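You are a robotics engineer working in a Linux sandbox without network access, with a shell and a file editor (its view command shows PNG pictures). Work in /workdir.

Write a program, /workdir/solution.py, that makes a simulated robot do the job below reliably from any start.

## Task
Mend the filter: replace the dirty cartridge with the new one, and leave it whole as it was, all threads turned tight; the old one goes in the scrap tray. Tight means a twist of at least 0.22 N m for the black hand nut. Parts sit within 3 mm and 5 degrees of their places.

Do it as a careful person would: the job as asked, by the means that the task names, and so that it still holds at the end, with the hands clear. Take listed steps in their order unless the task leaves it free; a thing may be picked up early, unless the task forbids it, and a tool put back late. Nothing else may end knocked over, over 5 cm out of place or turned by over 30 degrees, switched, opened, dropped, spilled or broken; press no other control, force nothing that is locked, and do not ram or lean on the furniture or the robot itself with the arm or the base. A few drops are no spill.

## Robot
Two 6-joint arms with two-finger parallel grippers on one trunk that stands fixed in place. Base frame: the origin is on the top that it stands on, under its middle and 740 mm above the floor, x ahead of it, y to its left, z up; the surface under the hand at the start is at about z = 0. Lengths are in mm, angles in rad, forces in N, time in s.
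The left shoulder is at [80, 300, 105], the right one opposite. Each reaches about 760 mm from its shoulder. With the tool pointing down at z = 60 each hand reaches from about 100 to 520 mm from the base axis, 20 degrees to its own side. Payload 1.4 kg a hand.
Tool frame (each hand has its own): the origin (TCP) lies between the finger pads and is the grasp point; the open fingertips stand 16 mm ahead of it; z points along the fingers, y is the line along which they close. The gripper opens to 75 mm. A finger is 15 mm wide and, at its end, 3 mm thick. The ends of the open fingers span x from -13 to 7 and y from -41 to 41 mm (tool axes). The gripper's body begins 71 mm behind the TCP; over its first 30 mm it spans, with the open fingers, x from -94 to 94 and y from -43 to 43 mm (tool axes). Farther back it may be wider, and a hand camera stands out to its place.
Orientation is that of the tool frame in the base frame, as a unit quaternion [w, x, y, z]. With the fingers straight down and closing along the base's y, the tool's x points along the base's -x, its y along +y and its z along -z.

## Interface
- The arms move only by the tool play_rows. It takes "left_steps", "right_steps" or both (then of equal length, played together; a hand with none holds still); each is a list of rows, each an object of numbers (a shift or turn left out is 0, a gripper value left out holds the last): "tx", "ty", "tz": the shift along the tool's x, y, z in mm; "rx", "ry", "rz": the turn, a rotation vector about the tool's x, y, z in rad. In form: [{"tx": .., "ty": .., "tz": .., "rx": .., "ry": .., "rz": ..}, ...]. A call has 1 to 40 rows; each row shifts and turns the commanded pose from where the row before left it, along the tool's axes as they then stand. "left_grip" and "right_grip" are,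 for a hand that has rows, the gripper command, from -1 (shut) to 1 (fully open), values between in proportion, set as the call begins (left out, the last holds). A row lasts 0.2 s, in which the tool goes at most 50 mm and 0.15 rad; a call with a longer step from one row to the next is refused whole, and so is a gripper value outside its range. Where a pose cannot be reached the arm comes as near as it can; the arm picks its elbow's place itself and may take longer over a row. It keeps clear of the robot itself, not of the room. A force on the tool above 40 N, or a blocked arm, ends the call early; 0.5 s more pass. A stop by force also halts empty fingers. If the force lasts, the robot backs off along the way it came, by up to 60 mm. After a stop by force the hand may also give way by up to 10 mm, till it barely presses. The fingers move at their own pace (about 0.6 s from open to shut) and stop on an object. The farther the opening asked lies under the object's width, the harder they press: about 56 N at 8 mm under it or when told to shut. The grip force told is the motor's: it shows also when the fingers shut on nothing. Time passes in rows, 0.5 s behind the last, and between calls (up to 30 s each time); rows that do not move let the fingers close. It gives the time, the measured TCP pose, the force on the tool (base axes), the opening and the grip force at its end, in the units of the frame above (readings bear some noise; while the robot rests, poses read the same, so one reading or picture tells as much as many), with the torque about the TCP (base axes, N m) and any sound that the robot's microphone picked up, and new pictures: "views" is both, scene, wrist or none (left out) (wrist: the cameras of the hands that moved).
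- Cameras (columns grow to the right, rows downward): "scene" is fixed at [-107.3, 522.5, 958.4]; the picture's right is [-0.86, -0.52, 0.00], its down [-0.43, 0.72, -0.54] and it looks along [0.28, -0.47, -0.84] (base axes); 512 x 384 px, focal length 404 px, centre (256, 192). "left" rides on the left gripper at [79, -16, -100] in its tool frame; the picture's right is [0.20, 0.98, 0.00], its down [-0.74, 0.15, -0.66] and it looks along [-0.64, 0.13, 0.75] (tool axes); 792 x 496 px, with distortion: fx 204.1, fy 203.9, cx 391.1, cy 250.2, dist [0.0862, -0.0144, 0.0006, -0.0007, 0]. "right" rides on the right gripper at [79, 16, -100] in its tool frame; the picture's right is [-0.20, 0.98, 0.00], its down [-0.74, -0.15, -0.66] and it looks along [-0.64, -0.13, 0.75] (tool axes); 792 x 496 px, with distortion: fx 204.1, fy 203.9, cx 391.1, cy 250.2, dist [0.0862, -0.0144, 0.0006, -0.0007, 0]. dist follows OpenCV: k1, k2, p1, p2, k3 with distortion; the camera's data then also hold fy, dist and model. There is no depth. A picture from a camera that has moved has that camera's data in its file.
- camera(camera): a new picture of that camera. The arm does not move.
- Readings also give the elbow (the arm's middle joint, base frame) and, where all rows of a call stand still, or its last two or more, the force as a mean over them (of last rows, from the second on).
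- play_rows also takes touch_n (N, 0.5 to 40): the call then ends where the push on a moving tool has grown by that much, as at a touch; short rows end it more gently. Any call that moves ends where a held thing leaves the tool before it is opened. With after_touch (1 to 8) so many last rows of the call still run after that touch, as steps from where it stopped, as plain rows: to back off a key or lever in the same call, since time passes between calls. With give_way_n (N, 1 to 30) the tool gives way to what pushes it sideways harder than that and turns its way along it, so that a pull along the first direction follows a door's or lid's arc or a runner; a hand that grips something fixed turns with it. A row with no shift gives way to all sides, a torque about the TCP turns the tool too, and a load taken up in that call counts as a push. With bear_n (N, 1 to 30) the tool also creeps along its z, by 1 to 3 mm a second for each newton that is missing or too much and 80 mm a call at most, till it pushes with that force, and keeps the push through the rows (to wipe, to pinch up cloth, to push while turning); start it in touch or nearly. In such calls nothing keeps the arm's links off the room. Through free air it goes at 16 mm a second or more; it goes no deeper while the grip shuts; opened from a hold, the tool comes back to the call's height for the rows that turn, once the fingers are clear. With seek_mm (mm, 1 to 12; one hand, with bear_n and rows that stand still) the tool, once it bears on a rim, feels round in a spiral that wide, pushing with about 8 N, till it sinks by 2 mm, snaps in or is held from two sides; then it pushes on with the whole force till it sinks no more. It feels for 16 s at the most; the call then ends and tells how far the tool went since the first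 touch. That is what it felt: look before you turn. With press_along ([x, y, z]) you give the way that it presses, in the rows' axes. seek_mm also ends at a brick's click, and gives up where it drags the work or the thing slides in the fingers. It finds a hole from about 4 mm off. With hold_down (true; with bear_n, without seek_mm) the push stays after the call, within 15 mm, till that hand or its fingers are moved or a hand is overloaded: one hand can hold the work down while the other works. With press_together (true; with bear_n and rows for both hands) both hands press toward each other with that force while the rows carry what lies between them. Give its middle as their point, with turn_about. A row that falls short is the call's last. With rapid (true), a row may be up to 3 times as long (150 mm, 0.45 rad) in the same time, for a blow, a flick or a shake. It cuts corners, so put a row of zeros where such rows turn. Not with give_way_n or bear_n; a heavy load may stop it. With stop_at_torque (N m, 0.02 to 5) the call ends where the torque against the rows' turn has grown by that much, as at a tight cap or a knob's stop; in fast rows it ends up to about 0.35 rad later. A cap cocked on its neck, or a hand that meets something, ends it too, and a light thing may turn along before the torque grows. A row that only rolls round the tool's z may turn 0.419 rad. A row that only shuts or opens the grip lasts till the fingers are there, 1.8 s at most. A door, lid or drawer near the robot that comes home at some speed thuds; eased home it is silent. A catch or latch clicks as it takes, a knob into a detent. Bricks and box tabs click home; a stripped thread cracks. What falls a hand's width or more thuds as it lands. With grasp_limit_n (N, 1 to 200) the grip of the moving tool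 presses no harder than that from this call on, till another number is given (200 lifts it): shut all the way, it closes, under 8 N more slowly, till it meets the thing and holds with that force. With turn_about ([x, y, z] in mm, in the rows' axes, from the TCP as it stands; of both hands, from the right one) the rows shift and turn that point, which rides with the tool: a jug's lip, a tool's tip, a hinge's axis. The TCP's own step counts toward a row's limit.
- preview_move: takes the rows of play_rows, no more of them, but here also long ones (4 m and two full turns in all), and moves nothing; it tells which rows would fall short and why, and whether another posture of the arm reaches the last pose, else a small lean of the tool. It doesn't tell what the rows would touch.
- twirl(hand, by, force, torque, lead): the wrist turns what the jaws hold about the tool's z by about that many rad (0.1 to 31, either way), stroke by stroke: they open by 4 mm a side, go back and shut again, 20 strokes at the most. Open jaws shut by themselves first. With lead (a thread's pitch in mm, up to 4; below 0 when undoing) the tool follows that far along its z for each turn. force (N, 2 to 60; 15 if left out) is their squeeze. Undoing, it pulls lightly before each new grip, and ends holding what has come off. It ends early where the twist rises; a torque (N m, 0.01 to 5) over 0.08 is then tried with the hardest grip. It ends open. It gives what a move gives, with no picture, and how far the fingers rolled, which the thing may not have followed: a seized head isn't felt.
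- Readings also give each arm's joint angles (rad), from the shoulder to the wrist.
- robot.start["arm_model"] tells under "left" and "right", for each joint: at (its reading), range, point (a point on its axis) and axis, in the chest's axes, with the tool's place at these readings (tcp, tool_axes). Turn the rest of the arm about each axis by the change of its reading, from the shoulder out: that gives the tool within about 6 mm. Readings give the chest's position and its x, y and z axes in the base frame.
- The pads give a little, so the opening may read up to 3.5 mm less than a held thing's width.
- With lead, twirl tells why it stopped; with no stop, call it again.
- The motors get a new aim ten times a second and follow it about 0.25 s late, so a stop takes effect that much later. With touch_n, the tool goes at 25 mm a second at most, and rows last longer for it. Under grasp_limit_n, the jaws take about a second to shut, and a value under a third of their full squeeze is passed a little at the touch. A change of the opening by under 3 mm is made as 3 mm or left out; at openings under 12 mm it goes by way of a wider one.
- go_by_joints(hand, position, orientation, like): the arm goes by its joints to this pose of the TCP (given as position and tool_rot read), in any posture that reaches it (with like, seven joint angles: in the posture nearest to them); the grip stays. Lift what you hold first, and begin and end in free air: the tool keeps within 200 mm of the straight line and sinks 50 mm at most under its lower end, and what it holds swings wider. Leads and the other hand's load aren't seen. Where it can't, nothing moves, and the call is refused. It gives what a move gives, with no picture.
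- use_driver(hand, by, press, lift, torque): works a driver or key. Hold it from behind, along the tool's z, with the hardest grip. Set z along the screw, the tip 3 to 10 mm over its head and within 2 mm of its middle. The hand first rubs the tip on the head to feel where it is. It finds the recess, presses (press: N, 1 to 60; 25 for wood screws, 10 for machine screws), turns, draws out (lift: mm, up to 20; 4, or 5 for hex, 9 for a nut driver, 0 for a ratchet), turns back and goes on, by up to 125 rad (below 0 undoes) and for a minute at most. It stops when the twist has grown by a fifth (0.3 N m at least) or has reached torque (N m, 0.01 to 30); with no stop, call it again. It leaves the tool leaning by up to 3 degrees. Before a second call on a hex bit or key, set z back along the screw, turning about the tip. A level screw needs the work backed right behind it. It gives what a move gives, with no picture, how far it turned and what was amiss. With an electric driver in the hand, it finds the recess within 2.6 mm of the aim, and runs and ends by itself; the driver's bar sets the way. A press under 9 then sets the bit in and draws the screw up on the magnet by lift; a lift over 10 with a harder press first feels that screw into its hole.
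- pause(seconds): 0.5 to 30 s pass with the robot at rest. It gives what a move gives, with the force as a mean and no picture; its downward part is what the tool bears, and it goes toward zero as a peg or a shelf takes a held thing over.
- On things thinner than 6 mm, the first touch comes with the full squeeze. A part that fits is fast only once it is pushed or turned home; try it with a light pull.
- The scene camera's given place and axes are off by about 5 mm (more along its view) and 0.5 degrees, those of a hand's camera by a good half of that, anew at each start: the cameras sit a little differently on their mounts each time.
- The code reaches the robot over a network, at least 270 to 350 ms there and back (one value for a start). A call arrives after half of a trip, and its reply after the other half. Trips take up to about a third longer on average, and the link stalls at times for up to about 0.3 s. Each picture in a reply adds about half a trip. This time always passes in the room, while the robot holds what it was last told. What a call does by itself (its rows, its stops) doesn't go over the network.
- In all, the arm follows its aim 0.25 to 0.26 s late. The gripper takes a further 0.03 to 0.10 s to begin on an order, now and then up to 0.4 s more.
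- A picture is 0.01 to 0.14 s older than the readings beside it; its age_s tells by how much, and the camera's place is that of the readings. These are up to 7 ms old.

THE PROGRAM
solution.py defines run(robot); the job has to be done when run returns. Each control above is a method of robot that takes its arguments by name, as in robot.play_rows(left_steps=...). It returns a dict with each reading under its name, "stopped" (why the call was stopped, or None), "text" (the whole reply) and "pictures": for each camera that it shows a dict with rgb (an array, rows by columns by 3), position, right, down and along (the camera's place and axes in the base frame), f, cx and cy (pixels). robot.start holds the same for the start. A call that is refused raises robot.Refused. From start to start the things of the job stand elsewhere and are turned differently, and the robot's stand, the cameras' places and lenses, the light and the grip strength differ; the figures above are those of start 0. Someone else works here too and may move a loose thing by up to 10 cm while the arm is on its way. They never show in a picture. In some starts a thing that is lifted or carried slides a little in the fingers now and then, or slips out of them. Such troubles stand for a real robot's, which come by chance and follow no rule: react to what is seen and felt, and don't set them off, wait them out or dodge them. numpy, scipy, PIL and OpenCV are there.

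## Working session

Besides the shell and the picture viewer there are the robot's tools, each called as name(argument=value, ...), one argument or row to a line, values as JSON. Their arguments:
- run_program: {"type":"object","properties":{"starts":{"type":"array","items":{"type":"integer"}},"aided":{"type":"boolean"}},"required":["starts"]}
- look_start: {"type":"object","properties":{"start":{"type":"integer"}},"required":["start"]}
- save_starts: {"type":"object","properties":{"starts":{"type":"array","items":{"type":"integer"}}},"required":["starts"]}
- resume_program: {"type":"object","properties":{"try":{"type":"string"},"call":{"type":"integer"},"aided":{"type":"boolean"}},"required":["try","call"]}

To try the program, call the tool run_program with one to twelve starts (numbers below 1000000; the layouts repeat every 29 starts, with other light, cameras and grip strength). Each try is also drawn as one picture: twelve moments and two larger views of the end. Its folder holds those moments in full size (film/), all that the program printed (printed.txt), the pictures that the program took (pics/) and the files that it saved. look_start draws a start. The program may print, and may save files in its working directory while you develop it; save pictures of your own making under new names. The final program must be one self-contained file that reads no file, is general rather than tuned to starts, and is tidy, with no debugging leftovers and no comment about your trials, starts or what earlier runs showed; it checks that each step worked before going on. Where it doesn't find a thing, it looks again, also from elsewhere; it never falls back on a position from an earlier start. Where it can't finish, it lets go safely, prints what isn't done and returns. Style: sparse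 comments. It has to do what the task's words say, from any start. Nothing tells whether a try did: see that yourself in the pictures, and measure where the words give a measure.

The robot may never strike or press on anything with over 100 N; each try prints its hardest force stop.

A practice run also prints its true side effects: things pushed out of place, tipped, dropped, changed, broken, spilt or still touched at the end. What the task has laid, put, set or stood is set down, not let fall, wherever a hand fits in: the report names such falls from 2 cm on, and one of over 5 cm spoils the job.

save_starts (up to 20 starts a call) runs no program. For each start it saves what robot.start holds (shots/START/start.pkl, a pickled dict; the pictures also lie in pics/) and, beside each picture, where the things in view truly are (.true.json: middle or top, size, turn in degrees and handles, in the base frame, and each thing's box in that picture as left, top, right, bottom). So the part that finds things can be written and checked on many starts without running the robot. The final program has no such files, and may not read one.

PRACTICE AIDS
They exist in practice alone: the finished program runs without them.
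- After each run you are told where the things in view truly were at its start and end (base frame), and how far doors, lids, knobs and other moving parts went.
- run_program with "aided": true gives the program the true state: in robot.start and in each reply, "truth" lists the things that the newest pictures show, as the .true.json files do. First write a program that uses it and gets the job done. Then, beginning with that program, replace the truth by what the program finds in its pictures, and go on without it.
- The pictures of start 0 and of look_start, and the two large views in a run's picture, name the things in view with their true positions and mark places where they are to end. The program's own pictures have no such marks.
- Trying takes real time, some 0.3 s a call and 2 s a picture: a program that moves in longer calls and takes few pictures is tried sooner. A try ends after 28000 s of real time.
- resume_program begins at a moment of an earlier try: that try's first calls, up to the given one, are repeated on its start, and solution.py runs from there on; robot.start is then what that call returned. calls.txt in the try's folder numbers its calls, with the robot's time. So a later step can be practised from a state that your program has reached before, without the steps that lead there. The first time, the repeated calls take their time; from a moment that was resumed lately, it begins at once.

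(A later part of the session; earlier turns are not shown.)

run_program(
  starts=[4,10,6,1],
  aided=true,
)

```text
start 4: the program ran to its end; ended at 593 s after 230 calls; force stops 0; side effects: none; picture: runs/015_start4/film.png
truly, at the start (base frame, mm): water filter base middle [189.0, 47.0, 76.0], turned -47.0 degrees; cartridge middle [150.0, -221.0, 45.0], turned -99.0 degrees; clear filter housing middle [202.0, 8.0, 87.0], turned -47.0 degrees; black hand nut middle [202.0, 8.0, 153.0], turned -47.0 degrees; dirty cartridge middle [202.0, 8.0, 75.0], turned -47.0 degrees; scrap top [205.0, 380.0, 4.0], turned -90.0 degrees; scrap tray middle [205.0, 380.0, 15.0], turned -90.0 degrees; leaflet middle [489.0, 56.0, 133.0], turned -107.0 degrees
truly, at the end (base frame, mm): water filter base middle [190.0, 47.0, 76.0], turned -47.0 degrees; cartridge middle [150.0, -221.0, 45.0], turned -99.0 degrees; clear filter housing middle [83.0, 556.0, 57.0], turned 103.0 degrees; black hand nut middle [337.0, 221.0, 9.0], turned 59.0 degrees; dirty cartridge middle [202.0, 8.0, 75.0], turned -47.0 degrees; scrap tray middle [205.0, 380.0, 15.0], turned -90.0 degrees; leaflet middle [489.0, 56.0, 133.0], turned -107.0 degrees
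5.1 0.0 
Setback with the dirty cartridge: the fingers met something on the way down
213 t554 l 2 {'grip': 1.0} p [195.7  -0.5 119.9] h0.51 F [ 0.   0.9 -0.1] M [0.03 0.05 0.  ] w 75.1 0.0 
214 t558 l 12  p [194.8   0.8 214.1] h0.52 F [-0.9  3.6 -2.5] M [-0.06 -0.01 -0.02] w 75.1 0.2 
take dirty cartridge left [201.   3.  30.] tilt 25.0 turn 0.5 merit 38 spout 99
215 t560 l 3 {'grip': 1.0} p [195.8   0.3 214.3] h0.52 F [ 0.4  1.9 -2.7] M [ 0.   -0.01 -0.03] w 75.1 0.1 
216   see filter n 128 match 0.98 med 0.12 surprise 4 at [203.    4.2  -0.7] tilt [-0.  -0.1] truth [83.0, 556.0, 57.0] 0.0 0 
217 t563 l 4  p [197.4   1.7 154.1] h0.51 F [ 1.  -2.8  1.1] M [0.03 0.06 0.03] w 75.1 0.0 
218   see filter n 196 match 0.95 med 0.15 surprise 0 at [202.7   4.3  -0. ] tilt [ 0.  -0.1] truth [83.0, 556.0, 57.0] 0.0 0 
219 t567 l 8 {'touch_n': 10} p [196.6   1.3 119.8] h0.51 F [0.1 0.9 0.5] M [0.01 0.   0.  ] w 75.1 0.1 
Setback with the dirty cartridge: the fingers met something on the way down
220 t568 l 2 {'grip': 1.0} p [196.6   1.4 119.7] h0.51 F [-0.1 -0.5  1.1] M [0.   0.   0.05] w 75.1 0.1 
221 t571 l 12  p [196.2   2.7 213.9] h0.51 F [-0.6  3.  -4. ] M [-0.05 -0.04  0.  ] w 75.1 0.2 
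take dirty cartridge left [203.   4.  30.] tilt 25.0 turn 0.5 merit 38 spout 99
222 t573 l 3 {'grip': 1.0} p [197.    1.8 214.2] h0.51 F [-0.6  2.2 -2. ] M [-0.02 -0.01  0.  ] w 75.1 0.0 
223   see filter n 129 match 0.98 med 0.13 surprise 2 at [202.6   4.3  -0.7] tilt [-0.1 -0. ] truth [83.0, 556.0, 57.0] 0.0 0 
224 t576 l 4  p [196.7   1.8 155.2] h0.51 F [ 0.5 -3.   1.5] M [0.01 0.03 0.02] w 75.1 0.1 
225   see filter n 192 match 0.95 med 0.11 surprise 0 at [202.6   4.   -0.1] tilt [-0. -0.] truth [83.0, 556.0, 57.0] 0.0 0 
226 t580 l 8 {'touch_n': 10} p [197.2   0.1 120.3] h0.52 F [-0.8  1.   1.1] M [0.03 0.04 0.01] w 75.1 0.2 
Setback with the dirty cartridge: the fingers met something on the way down
227 t582 l 2 {'grip': 1.0} p [197.1   0.1 120.2] h0.52 F [-0.3  0.   1. ] M [ 0.02 -0.03 -0.02] w 75.1 0.1 
228 t585 l 12  p [195.6   1.2 213.9] h0.51 F [-0.6  4.1 -2. ] M [-0.02  0.   -0.02] w 75.1 0.0 
Gave up, as there were too many setbacks with the dirty cartridge. Not done: put the dirty cartridge in the tray, fit the new cartridge, put the housing back, tighten the nut.
229 t586 l 2 {'grip': 1.0} p [195.6   1.1 214. ] h0.51 F [ 0.   2.4 -1.3] M [-0.03  0.01 -0.03] w 75.1 0.0 
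230 t592 l 28  p [249.2 411.6 218.8] h0.02 F [-0.9 -1.4 -2.9] M [ 0.04 -0.03  0.01] w 75.1 0.2

start 10: the program ran to its end; ended at 620 s after 257 calls; force stops 0; side effects: none; picture: runs/015_start10/film.png
truly, at the start (base frame, mm): water filter base middle [225.0, 11.0, 76.0], turned -74.0 degrees; cartridge middle [193.0, -159.0, 45.0], turned 7.0 degrees; clear filter housing middle [218.0, -29.0, 87.0], turned -74.0 degrees; black hand nut middle [218.0, -29.0, 153.0], turned -74.0 degrees; dirty cartridge middle [218.0, -29.0, 75.0], turned -74.0 degrees; scrap top [255.0, 330.0, 4.0], turned -90.0 degrees; scrap tray middle [255.0, 330.0, 15.0], turned -90.0 degrees; leaflet middle [469.0, -30.0, 133.0], turned -86.0 degrees
truly, at the end (base frame, mm): water filter base middle [225.0, 11.0, 76.0], turned -74.0 degrees; cartridge middle [193.0, -159.0, 45.0], turned 7.0 degrees; clear filter housing middle [292.0, -395.0, 57.0], turned -156.0 degrees; black hand nut middle [318.0, -270.0, 9.0], turned -65.0 degrees; dirty cartridge middle [258.0, 333.0, 49.0], turned 14.0 degrees; scrap top [255.0, 330.0, 4.0], turned -90.0 degrees; scrap tray middle [255.0, 330.0, 15.0], turned -90.0 degrees

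240 t580 r 5  p [ 198.6 -162.7  118.1] h-0.02 F [0.4 2.2 2.6] M [-0.03  0.02  0.  ] w 75.0 0.0 
241   see new cartridge n 139 match 0.91 med 0.19 surprise 4 at [ 200.4 -162.1   -0.3] tilt [-0.3  0.3] truth [193.0, -159.0, 45.0] 0.0 0 
242 t584 r 8 {'touch_n': 10} p [ 197.1 -161.8   80.3] h-0.02 F [-0.4  1.3  2.2] M [-0.01  0.01  0.02] w 75.0 0.1 
Setback with the new cartridge: the fingers met something on the way down
243 t585 r 2 {'grip': 1.0} p [ 197.1 -161.9   80.2] h-0.02 F [1.4 0.2 2. ] M [-0.05  0.04  0.04] w 75.0 0.0 
244 t589 r 16  p [ 197.5 -162.4  204.2] h-0.02 F [-0.5 -0.4 -1.9] M [ 0.04 -0.02  0.02] w 75.0 0.1 
245 t591 r 6  p [ 139.8 -141.6  207.6] h-0.00 F [1.  0.8 2.3] M [ 0.04 -0.01 -0.01] w 75.0 0.0 
search new cartridge 0.86 [ 206. -159.    0.]
246   see new cartridge n 98 match 0.97 med 0.25 surprise 5 at [ 205.4 -160.    -0.6] tilt [-0.3  0.4] truth [193.0, -159.0, 45.0] 0.0 0 
take new cartridge right [ 205. -160.   -1.] tilt 20.0 turn 0.0 merit 42 spout 71
247 t596 r 6 {'grip': 1.0} p [ 201.5 -160.   203.2] h-0.01 F [-2.2 -1.  -2. ] M [-0.04  0.04  0.02] w 75.0 0.1 
248   see new cartridge n 100 match 0.95 med 0.17 surprise 1 at [ 201.6 -162.2    0.1] tilt [-0.1  0.2] truth [193.0, -159.0, 45.0] 0.0 0 
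249 t599 r 5  p [ 196.9 -163.9  117.2] h-0.01 F [0.8 1.1 2.3] M [-0.03  0.    0.02] w 75.0 0.0 
250   see new cartridge n 137 match 0.92 med 0.23 surprise 4 at [ 200.5 -161.6   -0.4] tilt [-0.3  0.3] truth [193.0, -159.0, 45.0] 0.0 0 
251 t603 r 8 {'touch_n': 10} p [ 196.6 -161.9   80.6] h-0.01 F [0.2 0.2 1.9] M [-0.05  0.06 -0.02] w 75.0 0.0 
Setback with the new cartridge: the fingers met something on the way down
252 t604 r 2 {'grip': 1.0} p [ 197.1 -162.2   80. ] h-0.01 F [-0.9  0.   1.1] M [0.01 0.04 0.01] w 75.0 0.1 
253 t608 r 16  p [ 197.1 -161.7  206.1] h-0.02 F [-0.5 -0.1 -2.1] M [ 0.05 -0.02  0.02] w 75.0 0.1 
254 t610 r 6  p [ 136.7 -142.3  206.2] h-0.01 F [ 0.7 -0.2  0.5] M [0.05 0.02 0.02] w 75.0 0.0 
search new cartridge 0.85 [ 206. -162.    0.]
255   see new cartridge n 99 match 0.90 med 0.21 surprise 3 at [ 205.3 -160.6    0.1] tilt [-0.3  0.3] truth [193.0, -159.0, 45.0] 0.0 0 
Gave up, as there were too many setbacks with the new cartridge. Not done: fit the new cartridge, put the housing back, tighten the nut.
256 t614 r 2 {'grip': 1.0} p [ 136.6 -142.4  206. ] h-0.01 F [-0.5 -0.5  1.6] M [0.04 0.02 0.  ] w 75.0 0.1 
257 t620 r 25  p [ 252.3 -414.1  216.6] h0.00 F [-0.2 -0.1 -2.6] M [-0.06 -0.02  0.01] w 75.0 0.1

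start 6: the program ran to its end; ended at 560 s after 241 calls; force stops 0; side effects: none; picture: runs/015_start6/film.png
truly, at the start (base frame, mm): water filter base middle [186.0, -23.0, 76.0], turned -60.0 degrees; cartridge middle [180.0, -222.0, 45.0], turned 13.0 degrees; clear filter housing middle [190.0, -63.0, 87.0], turned -60.0 degrees; black hand nut middle [190.0, -63.0, 153.0], turned -60.0 degrees; scrap top [205.0, 380.0, 4.0], turned -90.0 degrees; scrap tray middle [205.0, 380.0, 15.0], turned -90.0 degrees; leaflet middle [513.0, 40.0, 133.0], turned -75.0 degrees
truly, at the end (base frame, mm): water filter base middle [186.0, -23.0, 76.0], turned -60.0 degrees; cartridge middle [195.0, -513.0, 45.0], turned -46.0 degrees; clear filter housing middle [302.0, -372.0, 57.0], turned -129.0 degrees; black hand nut middle [335.0, -244.0, 9.0], turned -129.0 degrees; dirty cartridge middle [203.0, 394.0, 49.0], turned 54.0 degrees; scrap top [205.0, 380.0, 4.0], turned -90.0 degrees; scrap tray middle [205.0, 380.0, 15.0], turned -90.0 degrees
ew cartridge is not seen in the fingers
227 t531 r 1  p [204.7 -80.9 239.7] h0.09 F [ 3.6 -2.1  1.2] M [-0.28 -0.25 -0.03] w 55.4 21.1 
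228 t532 r 3  p [204.4 -80.6 240. ] h0.09 F [ 2.4 -4.9 -3.4] M [-0.2  -0.28  0.03] w 55.4 21.2 
229   see new cartridge n 87 match 0.37 med 0.60 surprise 2 at [210.5 -87.4 168.8] tilt [-3.6  8. ] truth [205.0, -84.0, 190.0] 140.0 9 FAIL
229   see new cartridge n 94 match 0.35 med 0.83 surprise 4 at [205.6 -94.3 165.7] tilt [ 5.  17.8] truth [205.0, -84.0, 190.0] 140.0 9 FAIL
Setback with the new cartridge: the new cartridge is not seen in the fingers
230 t535 r 1  p [204.4 -80.5 240.2] h0.09 F [ 1.8 -4.7 -2.3] M [-0.24 -0.25  0.  ] w 55.4 21.0 
Gave up, as there were too many setbacks with the new cartridge. Not done: fit the new cartridge, put the housing back, tighten the nut.
spot [ 201. -519.    0.] 270.5924298388186 45.0
231 t544 r 40  p [ 199.7 -515.2  133.2] h-0.00 F [ 1.2 -2.4  1.1] M [ 0.01  0.03 -0.01] w 55.4 21.1 
232 t546 r 7 {'touch_n': 10} p [ 197.5 -514.   100.9] h0.00 F [ 0.9 -1.   1.2] M [0.03 0.07 0.01] w 55.4 20.8 
233   see new cartridge n 94 match 0.39 med 0.64 surprise 2 at [ 195.6 -517.5   30. ] tilt [4.  1.5] truth [193.0, -513.0, 52.0] 5.0 3 FAIL
233   see new cartridge n 109 match 0.43 med 0.56 surprise 1 at [ 194.7 -515.7   22.3] tilt [ 4.  -0.5] truth [193.0, -513.0, 52.0] 5.0 3 FAIL
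Setback in letting go: the new cartridge is not seen in the fingers
234 t549 r 8 {'touch_n': 5} p [ 198.  -515.2   94.8] h0.00 F [-1.2  1.5 -2.3] M [-0.05 -0.01 -0.01] w 55.4 21.3 stopped in row 4 (right hand): the force on the tool changed by as much as was asked; the commanded pose now l
235 t550 r 2  p [ 199.3 -515.2   94.8] h-0.00 F [-2.5  2.3 -0.4] M [ 0.   -0.04  0.  ] w 55.4 21.3 
236 t552 r 7 {'touch_n': 5} p [ 199.3 -515.4   94.7] h0.00 F [-2.   0.1  0.7] M [ 0.01 -0.02  0.01] w 55.4 21.1 stopped in row 3 (right hand): the force on the tool changed by as much as was asked; the commanded pose now l
237 t553 r 2  p [ 199.7 -515.8   94.7] h0.00 F [-1.5  0.8  0. ] M [ 0.01 -0.01  0.01] w 55.4 21.1 
238 t554 r 2 {'grip': 1.0} p [ 199.6 -515.9   94.6] h0.00 F [-1.4  0.2 -0.1] M [ 0.01 -0.01  0.02] w 74.6 0.0 
239 t556 r 5  p [ 198.3 -516.7  137.1] h0.00 F [-0.1  1.3 -1.6] M [-0.04 -0.04 -0.03] w 74.6 0.1 
240 t557 r 2 {'grip': 1.0} p [ 198.3 -516.7  137.2] h0.00 F [ 0.1 -0.6 -1.8] M [-0.02 -0.04 -0.05] w 74.6 0.0 
241 t560 r 12  p [ 249.1 -413.8  213.4] h-0.01 F [-1.1  0.3 -1.4] M [-0.01 -0.02  0.01] w 74.6 0.1

start 1: the program ran to its end; ended at 1013 s after 403 calls; force stops 0; side effects: none; picture: runs/015_start1/film.png
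truly, at the start (base frame, mm): water filter base middle [243.0, -83.0, 76.0], turned -123.0 degrees; cartridge middle [189.0, -374.0, 45.0], turned -55.0 degrees; clear filter housing middle [208.0, -105.0, 87.0], turned -123.0 degrees; black hand nut middle [208.0, -105.0, 153.0], turned -123.0 degrees; dirty cartridge middle [208.0, -105.0, 75.0], turned -123.0 degrees; scrap top [255.0, 230.0, 4.0], turned -90.0 degrees; leaflet middle [542.0, -201.0, 133.0], turned -80.0 degrees; scrap tray middle [255.0, 230.0, 15.0], turned -90.0 degrees
truly, at the end (base frame, mm): water filter base middle [240.0, -87.0, 76.0], turned -125.0 degrees; cartridge middle [205.0, -107.0, 75.0], turned 44.0 degrees; clear filter housing middle [205.0, -107.0, 87.0], turned -124.0 degrees; dirty cartridge middle [262.0, 232.0, 49.0], turned -42.0 degrees; scrap top [255.0, 230.0, 4.0], turned -90.0 degrees; scrap tray middle [255.0, 230.0, 15.0], turned -90.0 degrees; leaflet middle [542.0, -201.0, 133.0], turned -80.0 degrees
34.9 29.5 stopped in row 20 (right hand): the torque grew by the amount asked; the commanded pose is now the measured on
383 t975 r 2  p [ 209.6 -105.8  164.9] h-1.00 F [0.8 0.7 1.1] M [ 0.03  0.03 -0.08] w 34.9 29.0 
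384 t976 r 2 {'grip': 0.25} p [ 209.6 -106.3  164.9] h-0.99 F [0.  0.4 1.2] M [-0.05  0.    0.  ] w 46.8 0.1 
385 t980 r 14  p [ 214.4 -110.7  164.9] h0.82 F [-2.4 -0.4 -1.5] M [-0.01 -0.03 -0.04] w 46.8 0.1 
386 t982 r 4  p [ 211.6 -110.1  164.6] h0.51 F [-0.7 -0.9 -1.7] M [0.   0.01 0.04] w 46.8 0.1 
387 t984 r 2 {'grasp_limit_n': 45, 'grip': -1.0} p [ 212.7 -110.4  165. ] h0.52 F [ 1.7 -0.1 -0.5] M [-0.08  0.55  0.09] w 34.4 50.3 
388 t986 r 3  p [ 212.4 -110.2  165.1] h0.48 F [ 4.6 -0.5  3.1] M [-0.06  0.64  0.21] w 34.4 49.5 
389 t987 r 3  p [ 212.1 -110.2  165.2] h0.44 F [3.9 0.  3.2] M [-0.01  0.58  0.18] w 34.4 49.3 
390 t988 r 3  p [ 212.1 -110.   165.1] h0.39 F [2.6 0.  1.1] M [-0.05  0.12  0.18] w 34.2 48.7 
391 t990 r 3  p [ 211.8 -110.2  165.1] h0.34 F [ 2.7 -2.   0.2] M [0.06 0.42 0.29] w 34.2 48.1 
392 t992 r 3  p [ 211.8 -110.4  165. ] h0.30 F [ 3.  -0.1  4.5] M [-0.05  0.45  0.33] w 34.2 48.8 
393 t993 r 3  p [ 211.9 -110.6  165.1] h0.25 F [-0.6 -0.4  0. ] M [-0.11 -0.2   0.19] w 34.0 48.6 
394 t995 r 3  p [ 211.  -110.2  164.9] h0.21 F [ 3.4 -2.2  1.9] M [0.07 0.51 0.4 ] w 34.0 47.8 
395 t996 r 3  p [ 210.5 -110.1  164.9] h0.15 F [ 3.4 -1.9  1.8] M [0.06 0.59 0.37] w 34.0 47.8 
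396 t998 r 3  p [ 209.7 -110.7  165. ] h0.10 F [-0.3 -0.3  0.4] M [0.03 0.12 0.33] w 34.0 47.9 
397 t999 r 3  p [ 209.7 -110.8  165. ] h0.07 F [ 1.8 -0.8  3. ] M [-0.11  0.24  0.48] w 34.0 48.1 
398 t1001 r 3  p [ 209.3 -110.6  164.9] h0.01 F [ 3.  -1.7  4.3] M [0.11 0.46 0.51] w 34.0 48.2 
The nut is tight at about 0.47 N m
399 t1003 r 2 {'grip': 1.0} p [ 209.1 -110.6  165. ] h0.01 F [-0.1  0.2  0.1] M [ 0.02 -0.02  0.  ] w 74.8 0.0 
400 t1004 r 3  p [ 211.3 -108.   191.5] h-0.03 F [-0.7 -1.  -1.1] M [ 0.08 -0.03  0.03] w 74.8 0.1 
401   see filter n 139 match 0.99 med 0.30 surprise 5 at [ 211.7 -106.4    0.1] tilt [-0.1  0. ] truth [205.0, -107.0, 87.0] 30.0 0 
401   see nut n 59 match 0.97 med 0.19 surprise 3 at [ 210.5 -107.5  145.1] tilt [-0.2 -0.2] truth [205.0, -108.0, 152.0] 144.0 0 
final level 145.01368585647043
The filter is mended.
402 t1007 r 2 {'grip': 1.0} p [ 211.4 -107.7  191.6] h-0.03 F [-1.7 -1.  -0.9] M [0.01 0.   0.02] w 74.8 0.0 
403 t1012 r 21  p [ 252.5 -414.   217.8] h-0.00 F [ 0.6  1.3 -2.5] M [-0.02 -0.04 -0.02] w 74.8 0.0
```

```bash
cd /workdir; for s in 1 6 4 10; do echo "######## $s"; grep -E "====|Setback|FAIL|take|search|tray|spot|level|thread|stopped|left the" runs/015_start$s/printed.txt | cut -c1-210 | head -64; done
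```

```text
######## 1
tray [255. 232.] [150. 185.]
search new cartridge 0.17 [374. 486.   0.]
search new cartridge 0.24 [376. 580.   0.]
search new cartridge 0.84 [ 191. -378.    0.]
==== STEP take off the nut call 31
take nut right [ 210. -103.  144.] tilt 26.0 turn 0.0 merit 37 spout 22
nut level 145.59194509669555 146.9369278588624
nut level 148.24612858145377 148.90421024293443
nut level 150.55879857221353 151.0760732531444
spot [ 315. -248.    0.] 258.59240035759 45.0
135 t372 r 10 {'touch_n': 5} p [ 312.3 -250.4   21.5] h-0.00 F [ 0.1  0.1 -1.1] M [ 0.04 -0.04  0.02] w 34.4 29.9 stopped in row 9 (right hand): the force on the tool changed by as much as was asked; the comman
137 t375 r 3 {'touch_n': 5} p [ 312.6 -250.9   21.5] h-0.01 F [-1.5  0.9 -0.3] M [ 0.02 -0.07 -0.01] w 34.4 29.5 stopped in row 3 (right hand): the force on the tool changed by as much as was asked; the command
==== STEP take off the housing call 141
take housing right [ 214. -106.   30.] tilt 35.0 turn 0.0 merit 38 spout 22
spot [ 364. -361.    0.] 301.22545985441946 45.0
158 t420 r 9 {'touch_n': 5} p [ 356.  -359.6  119.3] h-0.01 F [-3.  -0.5 -2.8] M [-0.01 -0.08  0.01] w 40.7 50.3 stopped in row 7 (right hand): the force on the tool changed by as much as was asked; the command
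160 t422 r 3 {'touch_n': 5} p [ 355.7 -360.   119.2] h-0.00 F [-3.   0.8 -1.2] M [-0.04 -0.07 -0.03] w 40.7 49.7 stopped in row 3 (right hand): the force on the tool changed by as much as was asked; the command
==== STEP put the dirty cartridge in the tray call 164
take dirty cartridge left [ 215. -106.   30.] tilt 35.0 turn 0.0 merit 37 spout 22
tray [265. 238.] [185. 150.]
186 t482 l 9 {'touch_n': 5} p [259.5 235.   75.9] h0.49 F [-1.8  0.9 -1. ] M [ 0.03  0.   -0.01] w 55.2 24.7 stopped in row 7 (left hand): the force on the tool changed by as much as was asked; the commanded po
188 t484 l 2 {'touch_n': 5} p [259.6 234.8  75.8] h0.48 F [-1.6  0.8  1. ] M [ 0.04  0.02 -0.01] w 55.2 24.1 stopped in row 2 (left hand): the force on the tool changed by as much as was asked; the commanded po
==== STEP fit the new cartridge call 192
take new cartridge right [ 191. -377.   -1.] tilt 30.0 turn -0.75 merit 35 spout 23
206 t520 r 37  p [ 192.7 -375.9  185.7] h-0.77 F [-0.2 -0.2 -2.5] M [-0.01 -0.05  0.  ] w 32.5 0.0 stopped in row 6 (right hand): the held thing left the tool; the commanded pose is now the measured one
Setback with the new cartridge: the new cartridge left the fingers
search new cartridge 0.86 [ 168. -382.    0.]
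take new cartridge right [ 167. -382.   -1.] tilt 25.0 turn -0.5 merit 30 spout 23
236 t584 r 15 {'touch_n': 6} p [ 214.9 -107.5  102.4] h0.01 F [-2.4 -2.9  0.7] M [ 0.02 -0.06  0.  ] w 55.4 22.3 stopped in row 14 (right hand): the force on the tool changed by as much as was asked; the comman
238 t587 r 4 {'touch_n': 6} p [ 214.3 -106.7  102.6] h0.01 F [-2.2 -2.8  2.1] M [ 0.06 -0.05  0.03] w 55.4 22.9 stopped in row 3 (right hand): the force on the tool changed by as much as was asked; the commande
==== STEP put the housing back call 242
take housing right [ 360. -360.   -0.] tilt 35.0 turn 0.0 merit 38 spout 23
271 t651 r 9 {'touch_n': 6} p [ 212.4 -109.8  151.5] h-0.00 F [-1.1 -1.1 -1.1] M [ 0.03 -0.05 -0.03] w 40.7 50.2 stopped in row 8 (right hand): the force on the tool changed by as much as was asked; the command
273 t654 r 4 {'touch_n': 6} p [ 212.7 -110.   151.2] h0.00 F [-0.4 -0.5 -0.6] M [ 0.12 -0.03 -0.01] w 40.7 49.7 stopped in row 3 (right hand): the force on the tool changed by as much as was asked; the commande
==== STEP tighten the nut call 277
take nut right [ 315. -250.    1.] tilt 26.0 turn 0.0 merit 37 spout 23
297 t702 r 8 {'touch_n': 4} p [ 215.9 -111.2  171.7] h1.01 F [3.2 1.6 2.5] M [-0.08  0.21  0.03] w 34.4 28.4 stopped in row 6 (right hand): the force on the tool changed by as much as was asked; the commanded p
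299 t705 r 4 {'touch_n': 4} p [ 216.2 -111.4  171.5] h1.02 F [-0.8 -1.6 -1.9] M [-0.01 -0.04 -0.02] w 34.4 27.9 stopped in row 4 (right hand): the force on the tool changed by as much as was asked; the commande
thread 151.16046343119478 1.1667701663475896
nut level 151.5 151.71289259485172
nut level 149.62635819403926 149.76938274611777
nut level 147.7182588897242 147.70258908130359
nut level 145.73106569119213 145.6013161835742
382 t974 r 20 {'stop_at_torque': 0.15} p [ 209.7 -105.8  164.9] h-1.00 F [0.5 1.8 1.5] M [ 0.09  0.02 -0.06] w 34.9 29.5 stopped in row 20 (right hand): the torque grew by the amount asked; the commanded pose i
final level 145.01368585647043
######## 6
tray [215. 392.] [185. 140.]
search new cartridge 0.32 [389. 207.   0.]
search new cartridge 0.13 [301. 606.   0.]
search new cartridge 0.69 [ 182. -228.    0.]
==== STEP take off the nut call 31
take nut right [192. -64. 144.] tilt 22.0 turn 0.0 merit 41 spout 86
nut level 145.59015504026263 147.49624429800969
nut level 148.31877301331238 149.0855934738941
nut level 150.6806906938075 151.08219312657826
spot [ 339. -244.    0.] 255.41570430411457 42.0
138 t362 r 9 {'touch_n': 5} p [ 335.3 -249.7   18.4] h0.51 F [-0.8  0.2  0.7] M [ 0.    0.06 -0.03] w 34.6 27.2 stopped in row 9 (right hand): the force on the tool changed by as much as was asked; the commande
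140 t364 r 2 {'touch_n': 5} p [ 335.3 -249.5   18.4] h0.51 F [-1.1  0.6  1.7] M [ 0.   -0.03  0.01] w 34.6 26.6 stopped in row 2 (right hand): the force on the tool changed by as much as was asked; the commande
==== STEP take off the housing call 144
take housing right [195. -65.  30.] tilt 35.0 turn 0.0 merit 39 spout 86
spot [ 308. -377.    0.] 303.2219041985815 45.0
163 t412 r 10 {'touch_n': 5} p [ 301.  -372.9  121.5] h-0.01 F [-1.  -0.1 -2.5] M [-0.01 -0.08  0.06] w 40.6 37.6 stopped in row 9 (right hand): the force on the tool changed by as much as was asked; the comman
165 t414 r 3 {'touch_n': 5} p [ 301.3 -373.1  121.6] h-0.01 F [ 0.3 -0.8 -1. ] M [-0.01 -0.05  0.  ] w 40.6 37.4 stopped in row 3 (right hand): the force on the tool changed by as much as was asked; the command
==== STEP put the dirty cartridge in the tray call 169
take dirty cartridge left [196. -64.  30.] tilt 25.0 turn 0.25 merit 38 spout 86
tray [202. 402.] [165. 155.]
194 t475 l 9 {'touch_n': 5} p [200.3 396.3  75.3] h0.44 F [-0.1  0.  -0.6] M [ 0.04 -0.06 -0.03] w 55.4 23.1 stopped in row 8 (left hand): the force on the tool changed by as much as was asked; the commanded po
196 t477 l 2 {'touch_n': 5} p [200.2 396.8  75.2] h0.44 F [-0.3 -1.6 -0.2] M [0.03 0.09 0.03] w 55.4 23.5 stopped in row 2 (left hand): the force on the tool changed by as much as was asked; the commanded pose 
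==== STEP fit the new cartridge call 200
take new cartridge right [ 181. -227.   -1.] tilt 25.0 turn -0.5 merit 36 spout 86
214   see new cartridge n 87 match 0.37 med 0.72 surprise 1 at [209.9 -87.6 167.7] tilt [-3.   6.7] truth [205.0, -84.0, 189.0] 140.0 8 FAIL
214   see new cartridge n 97 match 0.28 med 1.06 surprise 3 at [203.7 -94.7 164.6] tilt [ 6.1 16. ] truth [205.0, -84.0, 189.0] 140.0 8 FAIL
Setback with the new cartridge: the new cartridge is not seen in the fingers
217   see new cartridge n 91 match 0.40 med 0.70 surprise 2 at [210.3 -88.2 167.9] tilt [-2.9  7.7] truth [205.0, -84.0, 189.0] 140.0 8 FAIL
217   see new cartridge n 101 match 0.27 med 1.12 surprise 3 at [204.7 -95.1 164.5] tilt [ 5.6 16.5] truth [205.0, -84.0, 189.0] 140.0 8 FAIL
Setback with the new cartridge: the new cartridge is not seen in the fingers
220   see new cartridge n 93 match 0.41 med 0.61 surprise 1 at [210.5 -87.7 167.4] tilt [-3.2  7.3] truth [205.0, -84.0, 189.0] 140.0 8 FAIL
220   see new cartridge n 111 match 0.31 med 0.96 surprise 5 at [205.8 -93.  165.2] tilt [ 7.4 17.2] truth [205.0, -84.0, 189.0] 140.0 8 FAIL
Setback with the new cartridge: the new cartridge is not seen in the fingers
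223   see new cartridge n 92 match 0.39 med 0.57 surprise 2 at [209.4 -88.4 167.6] tilt [-2.3  8.3] truth [205.0, -84.0, 189.0] 140.0 9 FAIL
223   see new cartridge n 98 match 0.38 med 0.80 surprise 4 at [206.1 -93.5 164.5] tilt [ 5.5 17.6] truth [205.0, -84.0, 189.0] 140.0 9 FAIL
Setback with the new cartridge: the new cartridge is not seen in the fingers
226   see new cartridge n 92 match 0.34 med 0.56 surprise 2 at [210.5 -87.4 168.2] tilt [-3.   7.6] truth [205.0, -84.0, 190.0] 140.0 9 FAIL
226   see new cartridge n 100 match 0.35 med 0.86 surprise 4 at [206.2 -93.2 164.9] tilt [ 6.  17.1] truth [205.0, -84.0, 190.0] 140.0 9 FAIL
Setback with the new cartridge: the new cartridge is not seen in the fingers
229   see new cartridge n 87 match 0.37 med 0.60 surprise 2 at [210.5 -87.4 168.8] tilt [-3.6  8. ] truth [205.0, -84.0, 190.0] 140.0 9 FAIL
229   see new cartridge n 94 match 0.35 med 0.83 surprise 4 at [205.6 -94.3 165.7] tilt [ 5.  17.8] truth [205.0, -84.0, 190.0] 140.0 9 FAIL
Setback with the new cartridge: the new cartridge is not seen in the fingers
spot [ 201. -519.    0.] 270.5924298388186 45.0
233   see new cartridge n 94 match 0.39 med 0.64 surprise 2 at [ 195.6 -517.5   30. ] tilt [4.  1.5] truth [193.0, -513.0, 52.0] 5.0 3 FAIL
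233   see new cartridge n 109 match 0.43 med 0.56 surprise 1 at [ 194.7 -515.7   22.3] tilt [ 4.  -0.5] truth [193.0, -513.0, 52.0] 5.0 3 FAIL
Setback in letting go: the new cartridge is not seen in the fingers
234 t549 r 8 {'touch_n': 5} p [ 198.  -515.2   94.8] h0.00 F [-1.2  1.5 -2.3] M [-0.05 -0.01 -0.01] w 55.4 21.3 stopped in row 4 (right hand): the force on the tool changed by as much as was asked; the commande
236 t552 r 7 {'touch_n': 5} p [ 199.3 -515.4   94.7] h0.00 F [-2.   0.1  0.7] M [ 0.01 -0.02  0.01] w 55.4 21.1 stopped in row 3 (right hand): the force on the tool changed by as much as was asked; the commande
######## 4
search new cartridge 0.23 [ 383. -147.    0.]
search new cartridge 0.25 [ 247. -667.    0.]
tray [212. 390.] [190. 145.]
search new cartridge 0.32 [443. 174.   0.]
tray [209. 398.] [155. 160.]
search new cartridge 0.13 [220. 421.   0.]
search new cartridge 0.58 [206. -42.   0.]
33   see new cartridge n 1 match 0.00 med 0.00 surprise 0 at [206.4 -42.4   0. ] tilt [0. 0.] truth [150.0, -221.0, 45.0] 0.0 0 FAIL
search new cartridge 0.53 [194.  58.   0.]
36   see new cartridge n 1 match 0.00 med 0.00 surprise 0 at [189.5  33.2  -0.3] tilt [-0.1  0. ] truth [150.0, -221.0, 45.0] 0.0 0 FAIL
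search new cartridge 0.62 [229. -81.   0.]
39   see new cartridge n 1 match 0.00 med 0.00 surprise 0 at [229.4 -80.7   0. ] tilt [0. 0.] truth [150.0, -221.0, 45.0] 0.0 0 FAIL
search new cartridge 0.77 [ 157. -222.    0.]
==== STEP take off the nut call 42
take nut left [204.   9. 144.] tilt 22.0 turn 0.0 merit 41 spout 99
nut level 145.5835134384956 147.42488728471088
nut level 148.30886267541007 149.1383175992994
nut level 150.69846759602336 151.00735504591142
nut level 152.82730099621264 152.5928841089864
spot [332. 216.   0.] 255.6047694219094 45.0
154 t433 l 10 {'touch_n': 5} p [328.6 218.9  18.4] h-0.01 F [-2.8  1.6  0.9] M [0.01 0.   0.03] w 34.3 26.7 stopped in row 9 (left hand): the force on the tool changed by as much as was asked; the commanded pos
156 t436 l 3 {'touch_n': 5} p [329.1 218.6  18.3] h-0.01 F [-2.7  0.7  0.4] M [-0.03  0.   -0.03] w 34.3 26.7 stopped in row 2 (left hand): the force on the tool changed by as much as was asked; the commanded p
==== STEP take off the housing call 160
take housing left [202.   4.  30.] tilt 35.0 turn 0.0 merit 39 spout 99
spot [ 78. 559.   0.] 293.01879432593404 45.0
179 t486 l 9 {'touch_n': 5} p [ 81.5 552.2 120. ] h0.00 F [-1.6 -0.6 -2.5] M [0.11 0.04 0.  ] w 40.2 49.6 stopped in row 7 (left hand): the force on the tool changed by as much as was asked; the commanded pose 
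181 t489 l 3 {'touch_n': 5} p [ 81.2 552.6 120.1] h0.01 F [ 0.2 -1.  -2.2] M [0.15 0.   0.  ] w 40.2 49.8 stopped in row 3 (left hand): the force on the tool changed by as much as was asked; the commanded pose 
==== STEP put the dirty cartridge in the tray call 185
take dirty cartridge left [202.   4.  30.] tilt 25.0 turn 0.5 merit 38 spout 99
Setback with the dirty cartridge: the fingers met something on the way down
take dirty cartridge left [201.   4.  30.] tilt 25.0 turn 0.5 merit 38 spout 99
Setback with the dirty cartridge: the fingers met something on the way down
take dirty cartridge left [203.   4.  30.] tilt 25.0 turn 0.5 merit 38 spout 99
Setback with the dirty cartridge: the fingers met something on the way down
take dirty cartridge left [203.   4.  30.] tilt 25.0 turn 0.5 merit 38 spout 99
Setback with the dirty cartridge: the fingers met something on the way down
take dirty cartridge left [201.   3.  30.] tilt 25.0 turn 0.5 merit 38 spout 99
Setback with the dirty cartridge: the fingers met something on the way down
take dirty cartridge left [203.   4.  30.] tilt 25.0 turn 0.5 merit 38 spout 99
Setback with the dirty cartridge: the fingers met something on the way down
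Gave up, as there were too many setbacks with the dirty cartridge. Not done: put the dirty cartridge in the tray, fit the new cartridge, put the housing back, tighten the nut.
######## 10
tray [260. 336.] [189. 161.]
search new cartridge 0.28 [449. 183.   0.]
search new cartridge 0.13 [256. 382.   0.]
search new cartridge 0.77 [ 197. -159.    0.]
==== STEP take off the nut call 31
take nut right [221. -29. 144.] tilt 18.0 turn 0.0 merit 42 spout 71
nut level 145.58255205797244 147.3862125478116
nut level 148.31613468003223 149.27626658254766
nut level 150.77920355777465 150.84223016869538
nut level 152.79148291244292 153.1156896217205
spot [ 319. -274.    0.] 256.78299111023944 45.0
140 t374 r 10 {'touch_n': 5} p [ 315.3 -272.7   22.7] h-0.01 F [-2.  -1.4  0.3] M [ 0.01 -0.04  0.03] w 34.4 26.8 stopped in row 8 (right hand): the force on the tool changed by as much as was asked; the comman
142 t376 r 3 {'touch_n': 5} p [ 315.3 -272.1   23. ] h-0.01 F [ 0.8 -1.1  0.6] M [0.06 0.07 0.06] w 34.4 26.8 stopped in row 2 (right hand): the force on the tool changed by as much as was asked; the commanded 
==== STEP take off the housing call 146
take housing right [224. -29.  30.] tilt 30.0 turn 0.0 merit 40 spout 71
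spot [ 300. -401.    0.] 302.6040213378255 45.0
163 t422 r 10 {'touch_n': 5} p [ 298.8 -398.7  121.2] h-0.01 F [-0.4  1.9 -2.3] M [ 0.   -0.03  0.01] w 40.2 45.3 stopped in row 8 (right hand): the force on the tool changed by as much as was asked; the comman
165 t425 r 3 {'touch_n': 5} p [ 298.9 -398.8  121.3] h-0.01 F [-1.4 -0.4 -0.9] M [-0.04 -0.06  0.04] w 40.2 44.5 stopped in row 3 (right hand): the force on the tool changed by as much as was asked; the command
==== STEP put the dirty cartridge in the tray call 169
take dirty cartridge left [225. -28.  30.] tilt 25.0 turn 0.0 merit 39 spout 71
tray [262. 340.] [190. 155.]
194 t482 l 9 {'touch_n': 5} p [255.8 336.4  75.9] h0.25 F [-2.1 -0.7  0.1] M [0.06 0.07 0.03] w 54.8 24.5 stopped in row 7 (left hand): the force on the tool changed by as much as was asked; the commanded pose 
196 t485 l 3 {'touch_n': 5} p [256.3 336.8  75.8] h0.25 F [-2.6 -1.   3.8] M [0.08 0.12 0.04] w 54.8 24.5 stopped in row 2 (left hand): the force on the tool changed by as much as was asked; the commanded pose 
==== STEP fit the new cartridge call 200
take new cartridge right [ 196. -160.    1.] tilt 20.0 turn 0.0 merit 42 spout 71
Setback with the new cartridge: the fingers met something on the way down
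search new cartridge 0.87 [ 206. -162.    0.]
take new cartridge right [ 206. -161.    0.] tilt 20.0 turn 0.0 merit 42 spout 71
Setback with the new cartridge: the fingers met something on the way down
search new cartridge 0.84 [ 206. -159.    0.]
take new cartridge right [ 206. -160.    0.] tilt 20.0 turn 0.0 merit 42 spout 71
Setback with the new cartridge: the fingers met something on the way down
search new cartridge 0.85 [ 206. -159.    0.]
take new cartridge right [ 205. -160.   -0.] tilt 20.0 turn 0.0 merit 42 spout 71
Setback with the new cartridge: the fingers met something on the way down
search new cartridge 0.86 [ 206. -162.    0.]
take new cartridge right [ 206. -161.    0.] tilt 20.0 turn 0.0 merit 42 spout 71
Setback with the new cartridge: the fingers met something on the way down
search new cartridge 0.86 [ 206. -159.    0.]
take new cartridge right [ 205. -160.   -1.] tilt 20.0 turn 0.0 merit 42 spout 71
Setback with the new cartridge: the fingers met something on the way down
search new cartridge 0.85 [ 206. -162.    0.]
```

```bash
cd /workdir; awk '/STEP fit/,/^217/' runs/015_start6/printed.txt | cut -c1-230; echo; awk '/STEP fit/,/^212/' runs/015_start1/printed.txt | cut -c1-230; awk '/STEP put the dirty/,/Setback/' runs/015_start4/printed.txt | cut -c1-200; cat > dev/mont.py <<'E'
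import sys,glob,cv2,numpy as np
run=sys.argv[1]; n=int(sys.argv[2]); fs=[]
for a in sys.argv[3:]:
    fs+=sorted(glob.glob(f'/workdir/runs/{run}*/dbg/{int(a):03d}_*')) if a.isdigit() else sorted(glob.glob(f'/workdir/runs/{run}*/dbg/*{a}*'))
ims=[cv2.resize(cv2.imread(f),(1800//n if n>3 else 520,)*2) for f in fs]
ims+=[np.zeros_like(ims[0])]*(-len(ims)%n)
cv2.imwrite('/tmp/z.png',np.vstack([np.hstack(ims[i:i+n]) for i in range(0,len(ims),n)]))
E
python dev/mont.py 015_start6 4 203 205 208 212 214 233
```

```text
==== STEP fit the new cartridge call 200
201 t486 l 10  p [244.7 413.5 213.4] h0.01 F [-0.7 -2.2 -1.4] M [0.01 0.03 0.02] w 74.9 0.1 
take new cartridge right [ 181. -227.   -1.] tilt 25.0 turn -0.5 merit 36 spout 86
202 t491 r 22 {'grip': 1.0} p [ 178.9 -226.2  201.4] h-0.52 F [ 1.6 -0.9  0.7] M [0.04 0.   0.03] w 74.9 0.0 
203   see new cartridge n 109 match 0.90 med 0.24 surprise 1 at [ 187.  -225.    -0.7] tilt [-0.   0.2] truth [180.0, -222.0, 45.0] 0.0 0 
204 t494 r 5  p [ 182.7 -227.2  113.2] h-0.50 F [1.  1.3 1.3] M [0.   0.01 0.  ] w 74.9 0.1 
205   see new cartridge n 163 match 0.87 med 0.34 surprise 2 at [ 186.3 -225.2   -0.3] tilt [-0.2  0.3] truth [180.0, -222.0, 45.0] 0.0 0 
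206 t498 r 8 {'touch_n': 10} p [ 181.3 -226.2   76.1] h-0.51 F [-0.1  0.5  1.8] M [-0.04  0.01 -0.04] w 74.9 0.1 
207 t499 r 1  p [ 181.4 -226.4   73.1] h-0.51 F [0.1 1.4 1.9] M [-0.02  0.03 -0.01] w 74.9 0.1 
208 t500 r 2  p [ 182.7 -225.6   72.1] h-0.51 F [-0.5 -1.1  0.6] M [0.   0.04 0.03] w 74.9 0.1 
209   see new cartridge n 195 match 0.70 med 0.42 surprise 0 at [ 185.9 -225.7   -0.6] tilt [0. 0.] truth [180.0, -222.0, 45.0] 0.0 0 
210 t504 r 2 {'grasp_limit_n': 25, 'grip': -1.0} p [ 182.7 -225.6   71.5] h-0.51 F [0.3 1.6 0.7] M [-0.04  0.01  0.01] w 54.7 24.9 
211 t506 r 4  p [ 184.3 -225.    91.9] h-0.51 F [-1.1  0.1 -2.7] M [-0.02 -0.01  0.03] w 54.7 25.1 
212   see new cartridge n 148 match 0.81 med 0.34 surprise 0 at [ 187.8 -225.1   20.9] tilt [-0.4  0.1] truth [181.0, -222.0, 66.0] 20.0 0 
213 t512 r 24  p [204.4 -82.  239.1] h0.08 F [ 2.7 -3.6 -2.3] M [-0.19 -0.29 -0.06] w 55.4 21.0 
214   see new cartridge n 87 match 0.37 med 0.72 surprise 1 at [209.9 -87.6 167.7] tilt [-3.   6.7] truth [205.0, -84.0, 189.0] 140.0 8 FAIL
214   see new cartridge n 97 match 0.28 med 1.06 surprise 3 at [203.7 -94.7 164.6] tilt [ 6.1 16. ] truth [205.0, -84.0, 189.0] 140.0 8 FAIL
Setback with the new cartridge: the new cartridge is not seen in the fingers
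215 t515 r 1  p [204.5 -82.3 239.2] h0.09 F [ 4.6 -2.4  1.5] M [-0.25 -0.24 -0.07] w 55.4 21.5 
216 t516 r 3  p [204.9 -82.1 239.1] h0.09 F [ 1.8 -4.9 -3.2] M [-0.23 -0.3  -0.06] w 55.4 21.0 
217   see new cartridge n 91 match 0.40 med 0.70 surprise 2 at [210.3 -88.2 167.9] tilt [-2.9  7.7] truth [205.0, -84.0, 189.0] 140.0 8 FAIL

==== STEP fit the new cartridge call 192
193 t497 l 23  p [248.3 414.7 213.7] h0.01 F [-0.6 -1.5 -2.8] M [-0.01 -0.02  0.  ] w 75.0 0.1 
take new cartridge right [ 191. -377.   -1.] tilt 30.0 turn -0.75 merit 35 spout 23
194 t500 r 12 {'grip': 1.0} p [ 188.1 -371.9  188.3] h-0.76 F [1.  0.1 1.7] M [0.02 0.06 0.  ] w 74.8 0.1 
195   see new cartridge n 119 match 0.83 med 0.31 surprise 8 at [ 193.3 -378.9   -0.9] tilt [0.3 0.5] truth [189.0, -374.0, 45.0] 0.0 0 
196 t503 r 5  p [ 191.3 -374.6  112.5] h-0.76 F [0.6 0.5 0.8] M [ 0.02  0.04 -0.01] w 74.8 0.0 
197   see new cartridge n 180 match 0.75 med 0.29 surprise 4 at [ 192.8 -378.7   -0.3] tilt [0.3 0.3] truth [189.0, -374.0, 45.0] 0.0 0 
198 t508 r 8 {'touch_n': 10} p [ 187.4 -374.2   76. ] h-0.74 F [ 1.5 -1.   1.4] M [0.02 0.08 0.02] w 74.8 0.1 
199 t509 r 1  p [ 188.1 -374.    72.4] h-0.75 F [1.7 0.8 3. ] M [-0.01  0.03 -0.02] w 74.8 0.1 
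200 t510 r 2  p [ 190.8 -373.2   71.6] h-0.76 F [-0.6 -1.1  0.9] M [ 0.08  0.05 -0.01] w 74.8 0.1 
201   see new cartridge n 212 match 0.60 med 0.64 surprise 1 at [ 193.3 -379.2   -0. ] tilt [0.2 0.1] truth [189.0, -374.0, 45.0] 0.0 0 
202 t513 r 2  p [ 191.9 -374.    71.6] h-0.77 F [-2.2 -0.4 -1.2] M [ 0.07  0.04 -0.02] w 74.8 0.1 
203 t515 r 2 {'grasp_limit_n': 25, 'grip': -1.0} p [ 191.9 -376.1   72. ] h-0.76 F [1.  1.6 0.1] M [-0.03 -0.02 -0.01] w 55.4 23.8 
204 t517 r 4  p [ 192.3 -375.4   91.1] h-0.77 F [-1.7 -1.7 -2.6] M [-0.04 -0.02  0.01] w 55.4 23.0 
205   see new cartridge n 159 match 0.76 med 0.31 surprise 1 at [ 193.1 -377.9   20.2] tilt [0.5 0.7] truth [190.0, -374.0, 65.0] 20.0 0 
206 t520 r 37  p [ 192.7 -375.9  185.7] h-0.77 F [-0.2 -0.2 -2.5] M [-0.01 -0.05  0.  ] w 32.5 0.0 stopped in row 6 (right hand): the held thing left the tool; the commanded pose is now the measured one
207 t522 r 2  p [ 192.9 -375.8  186. ] h-0.77 F [-0.1 -0.1 -0.6] M [-0.01  0.04  0.03] w 1.3 0.1 
Setback with the new cartridge: the new cartridge left the fingers
208 t524 r 2 {'grip': 1.0} p [ 192.9 -375.8  186. ] h-0.77 F [-0.5 -0.1  0.6] M [ 0.02 -0.01  0.01] w 75.0 0.0 
209 t525 r 2  p [ 193.  -376.5  196.6] h-0.77 F [-0.3  1.9 -1.9] M [ 0.01 -0.03 -0.01] w 75.0 0.0 
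210 t529 r 12  p [ 222.8 -370.6  200.6] h-0.00 F [ 0.6 -1.1  0.5] M [-0.01 -0.01 -0.02] w 75.0 0.1 
search new cartridge 0.86 [ 168. -382.    0.]
211   see new cartridge n 91 match 0.99 med 0.20 surprise 4 at [ 167.  -382.1   -0.6] tilt [0.3 0.3] truth [163.0, -378.0, 45.0] 0.0 0 
take new cartridge right [ 167. -382.   -1.] tilt 25.0 turn -0.5 merit 30 spout 23
212 t535 r 11 {'grip': 1.0} p [ 165.3 -379.   187. ] h-0.51 F [ 0.3 -1.   2. ] M [0.05 0.04 0.04] w 75.0 0.0 
==== STEP put the dirty cartridge in the tray call 185
take dirty cartridge left [202.   4.  30.] tilt 25.0 turn 0.5 merit 38 spout 99
186 t504 l 40 {'grip': 1.0} p [195.5   4.  214.6] h0.46 F [-0.1  2.2 -2.8] M [-0.02  0.03 -0.06] w 75.1 0.0 
187 t506 l 2 {'grip': 1.0} p [197.7   1.  214.6] h0.51 F [-1.5  1.8 -1.7] M [ 0.01  0.01 -0.05] w 75.1 0.2 
188   see filter n 128 match 1.00 med 0.15 surprise 3 at [201.9   4.   -0.8] tilt [-0.1 -0.1] truth [83.0, 556.0, 57.0] 0.0 0 
189 t509 l 4  p [195.1   0.6 154.7] h0.51 F [ 1.4 -2.   1.7] M [ 0.1   0.05 -0.05] w 75.1 0.0 
190   see filter n 190 match 0.94 med 0.15 surprise 2 at [201.4   3.6  -0.3] tilt [-0.  -0.1] truth [83.0, 556.0, 57.0] 0.0 0 
191 t513 l 8 {'touch_n': 10} p [194.2   0.3 119.4] h0.52 F [1.2 0.5 1.7] M [0.04 0.05 0.01] w 75.1 0.0 
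Setback with the dirty cartridge: the fingers met something on the way down
```

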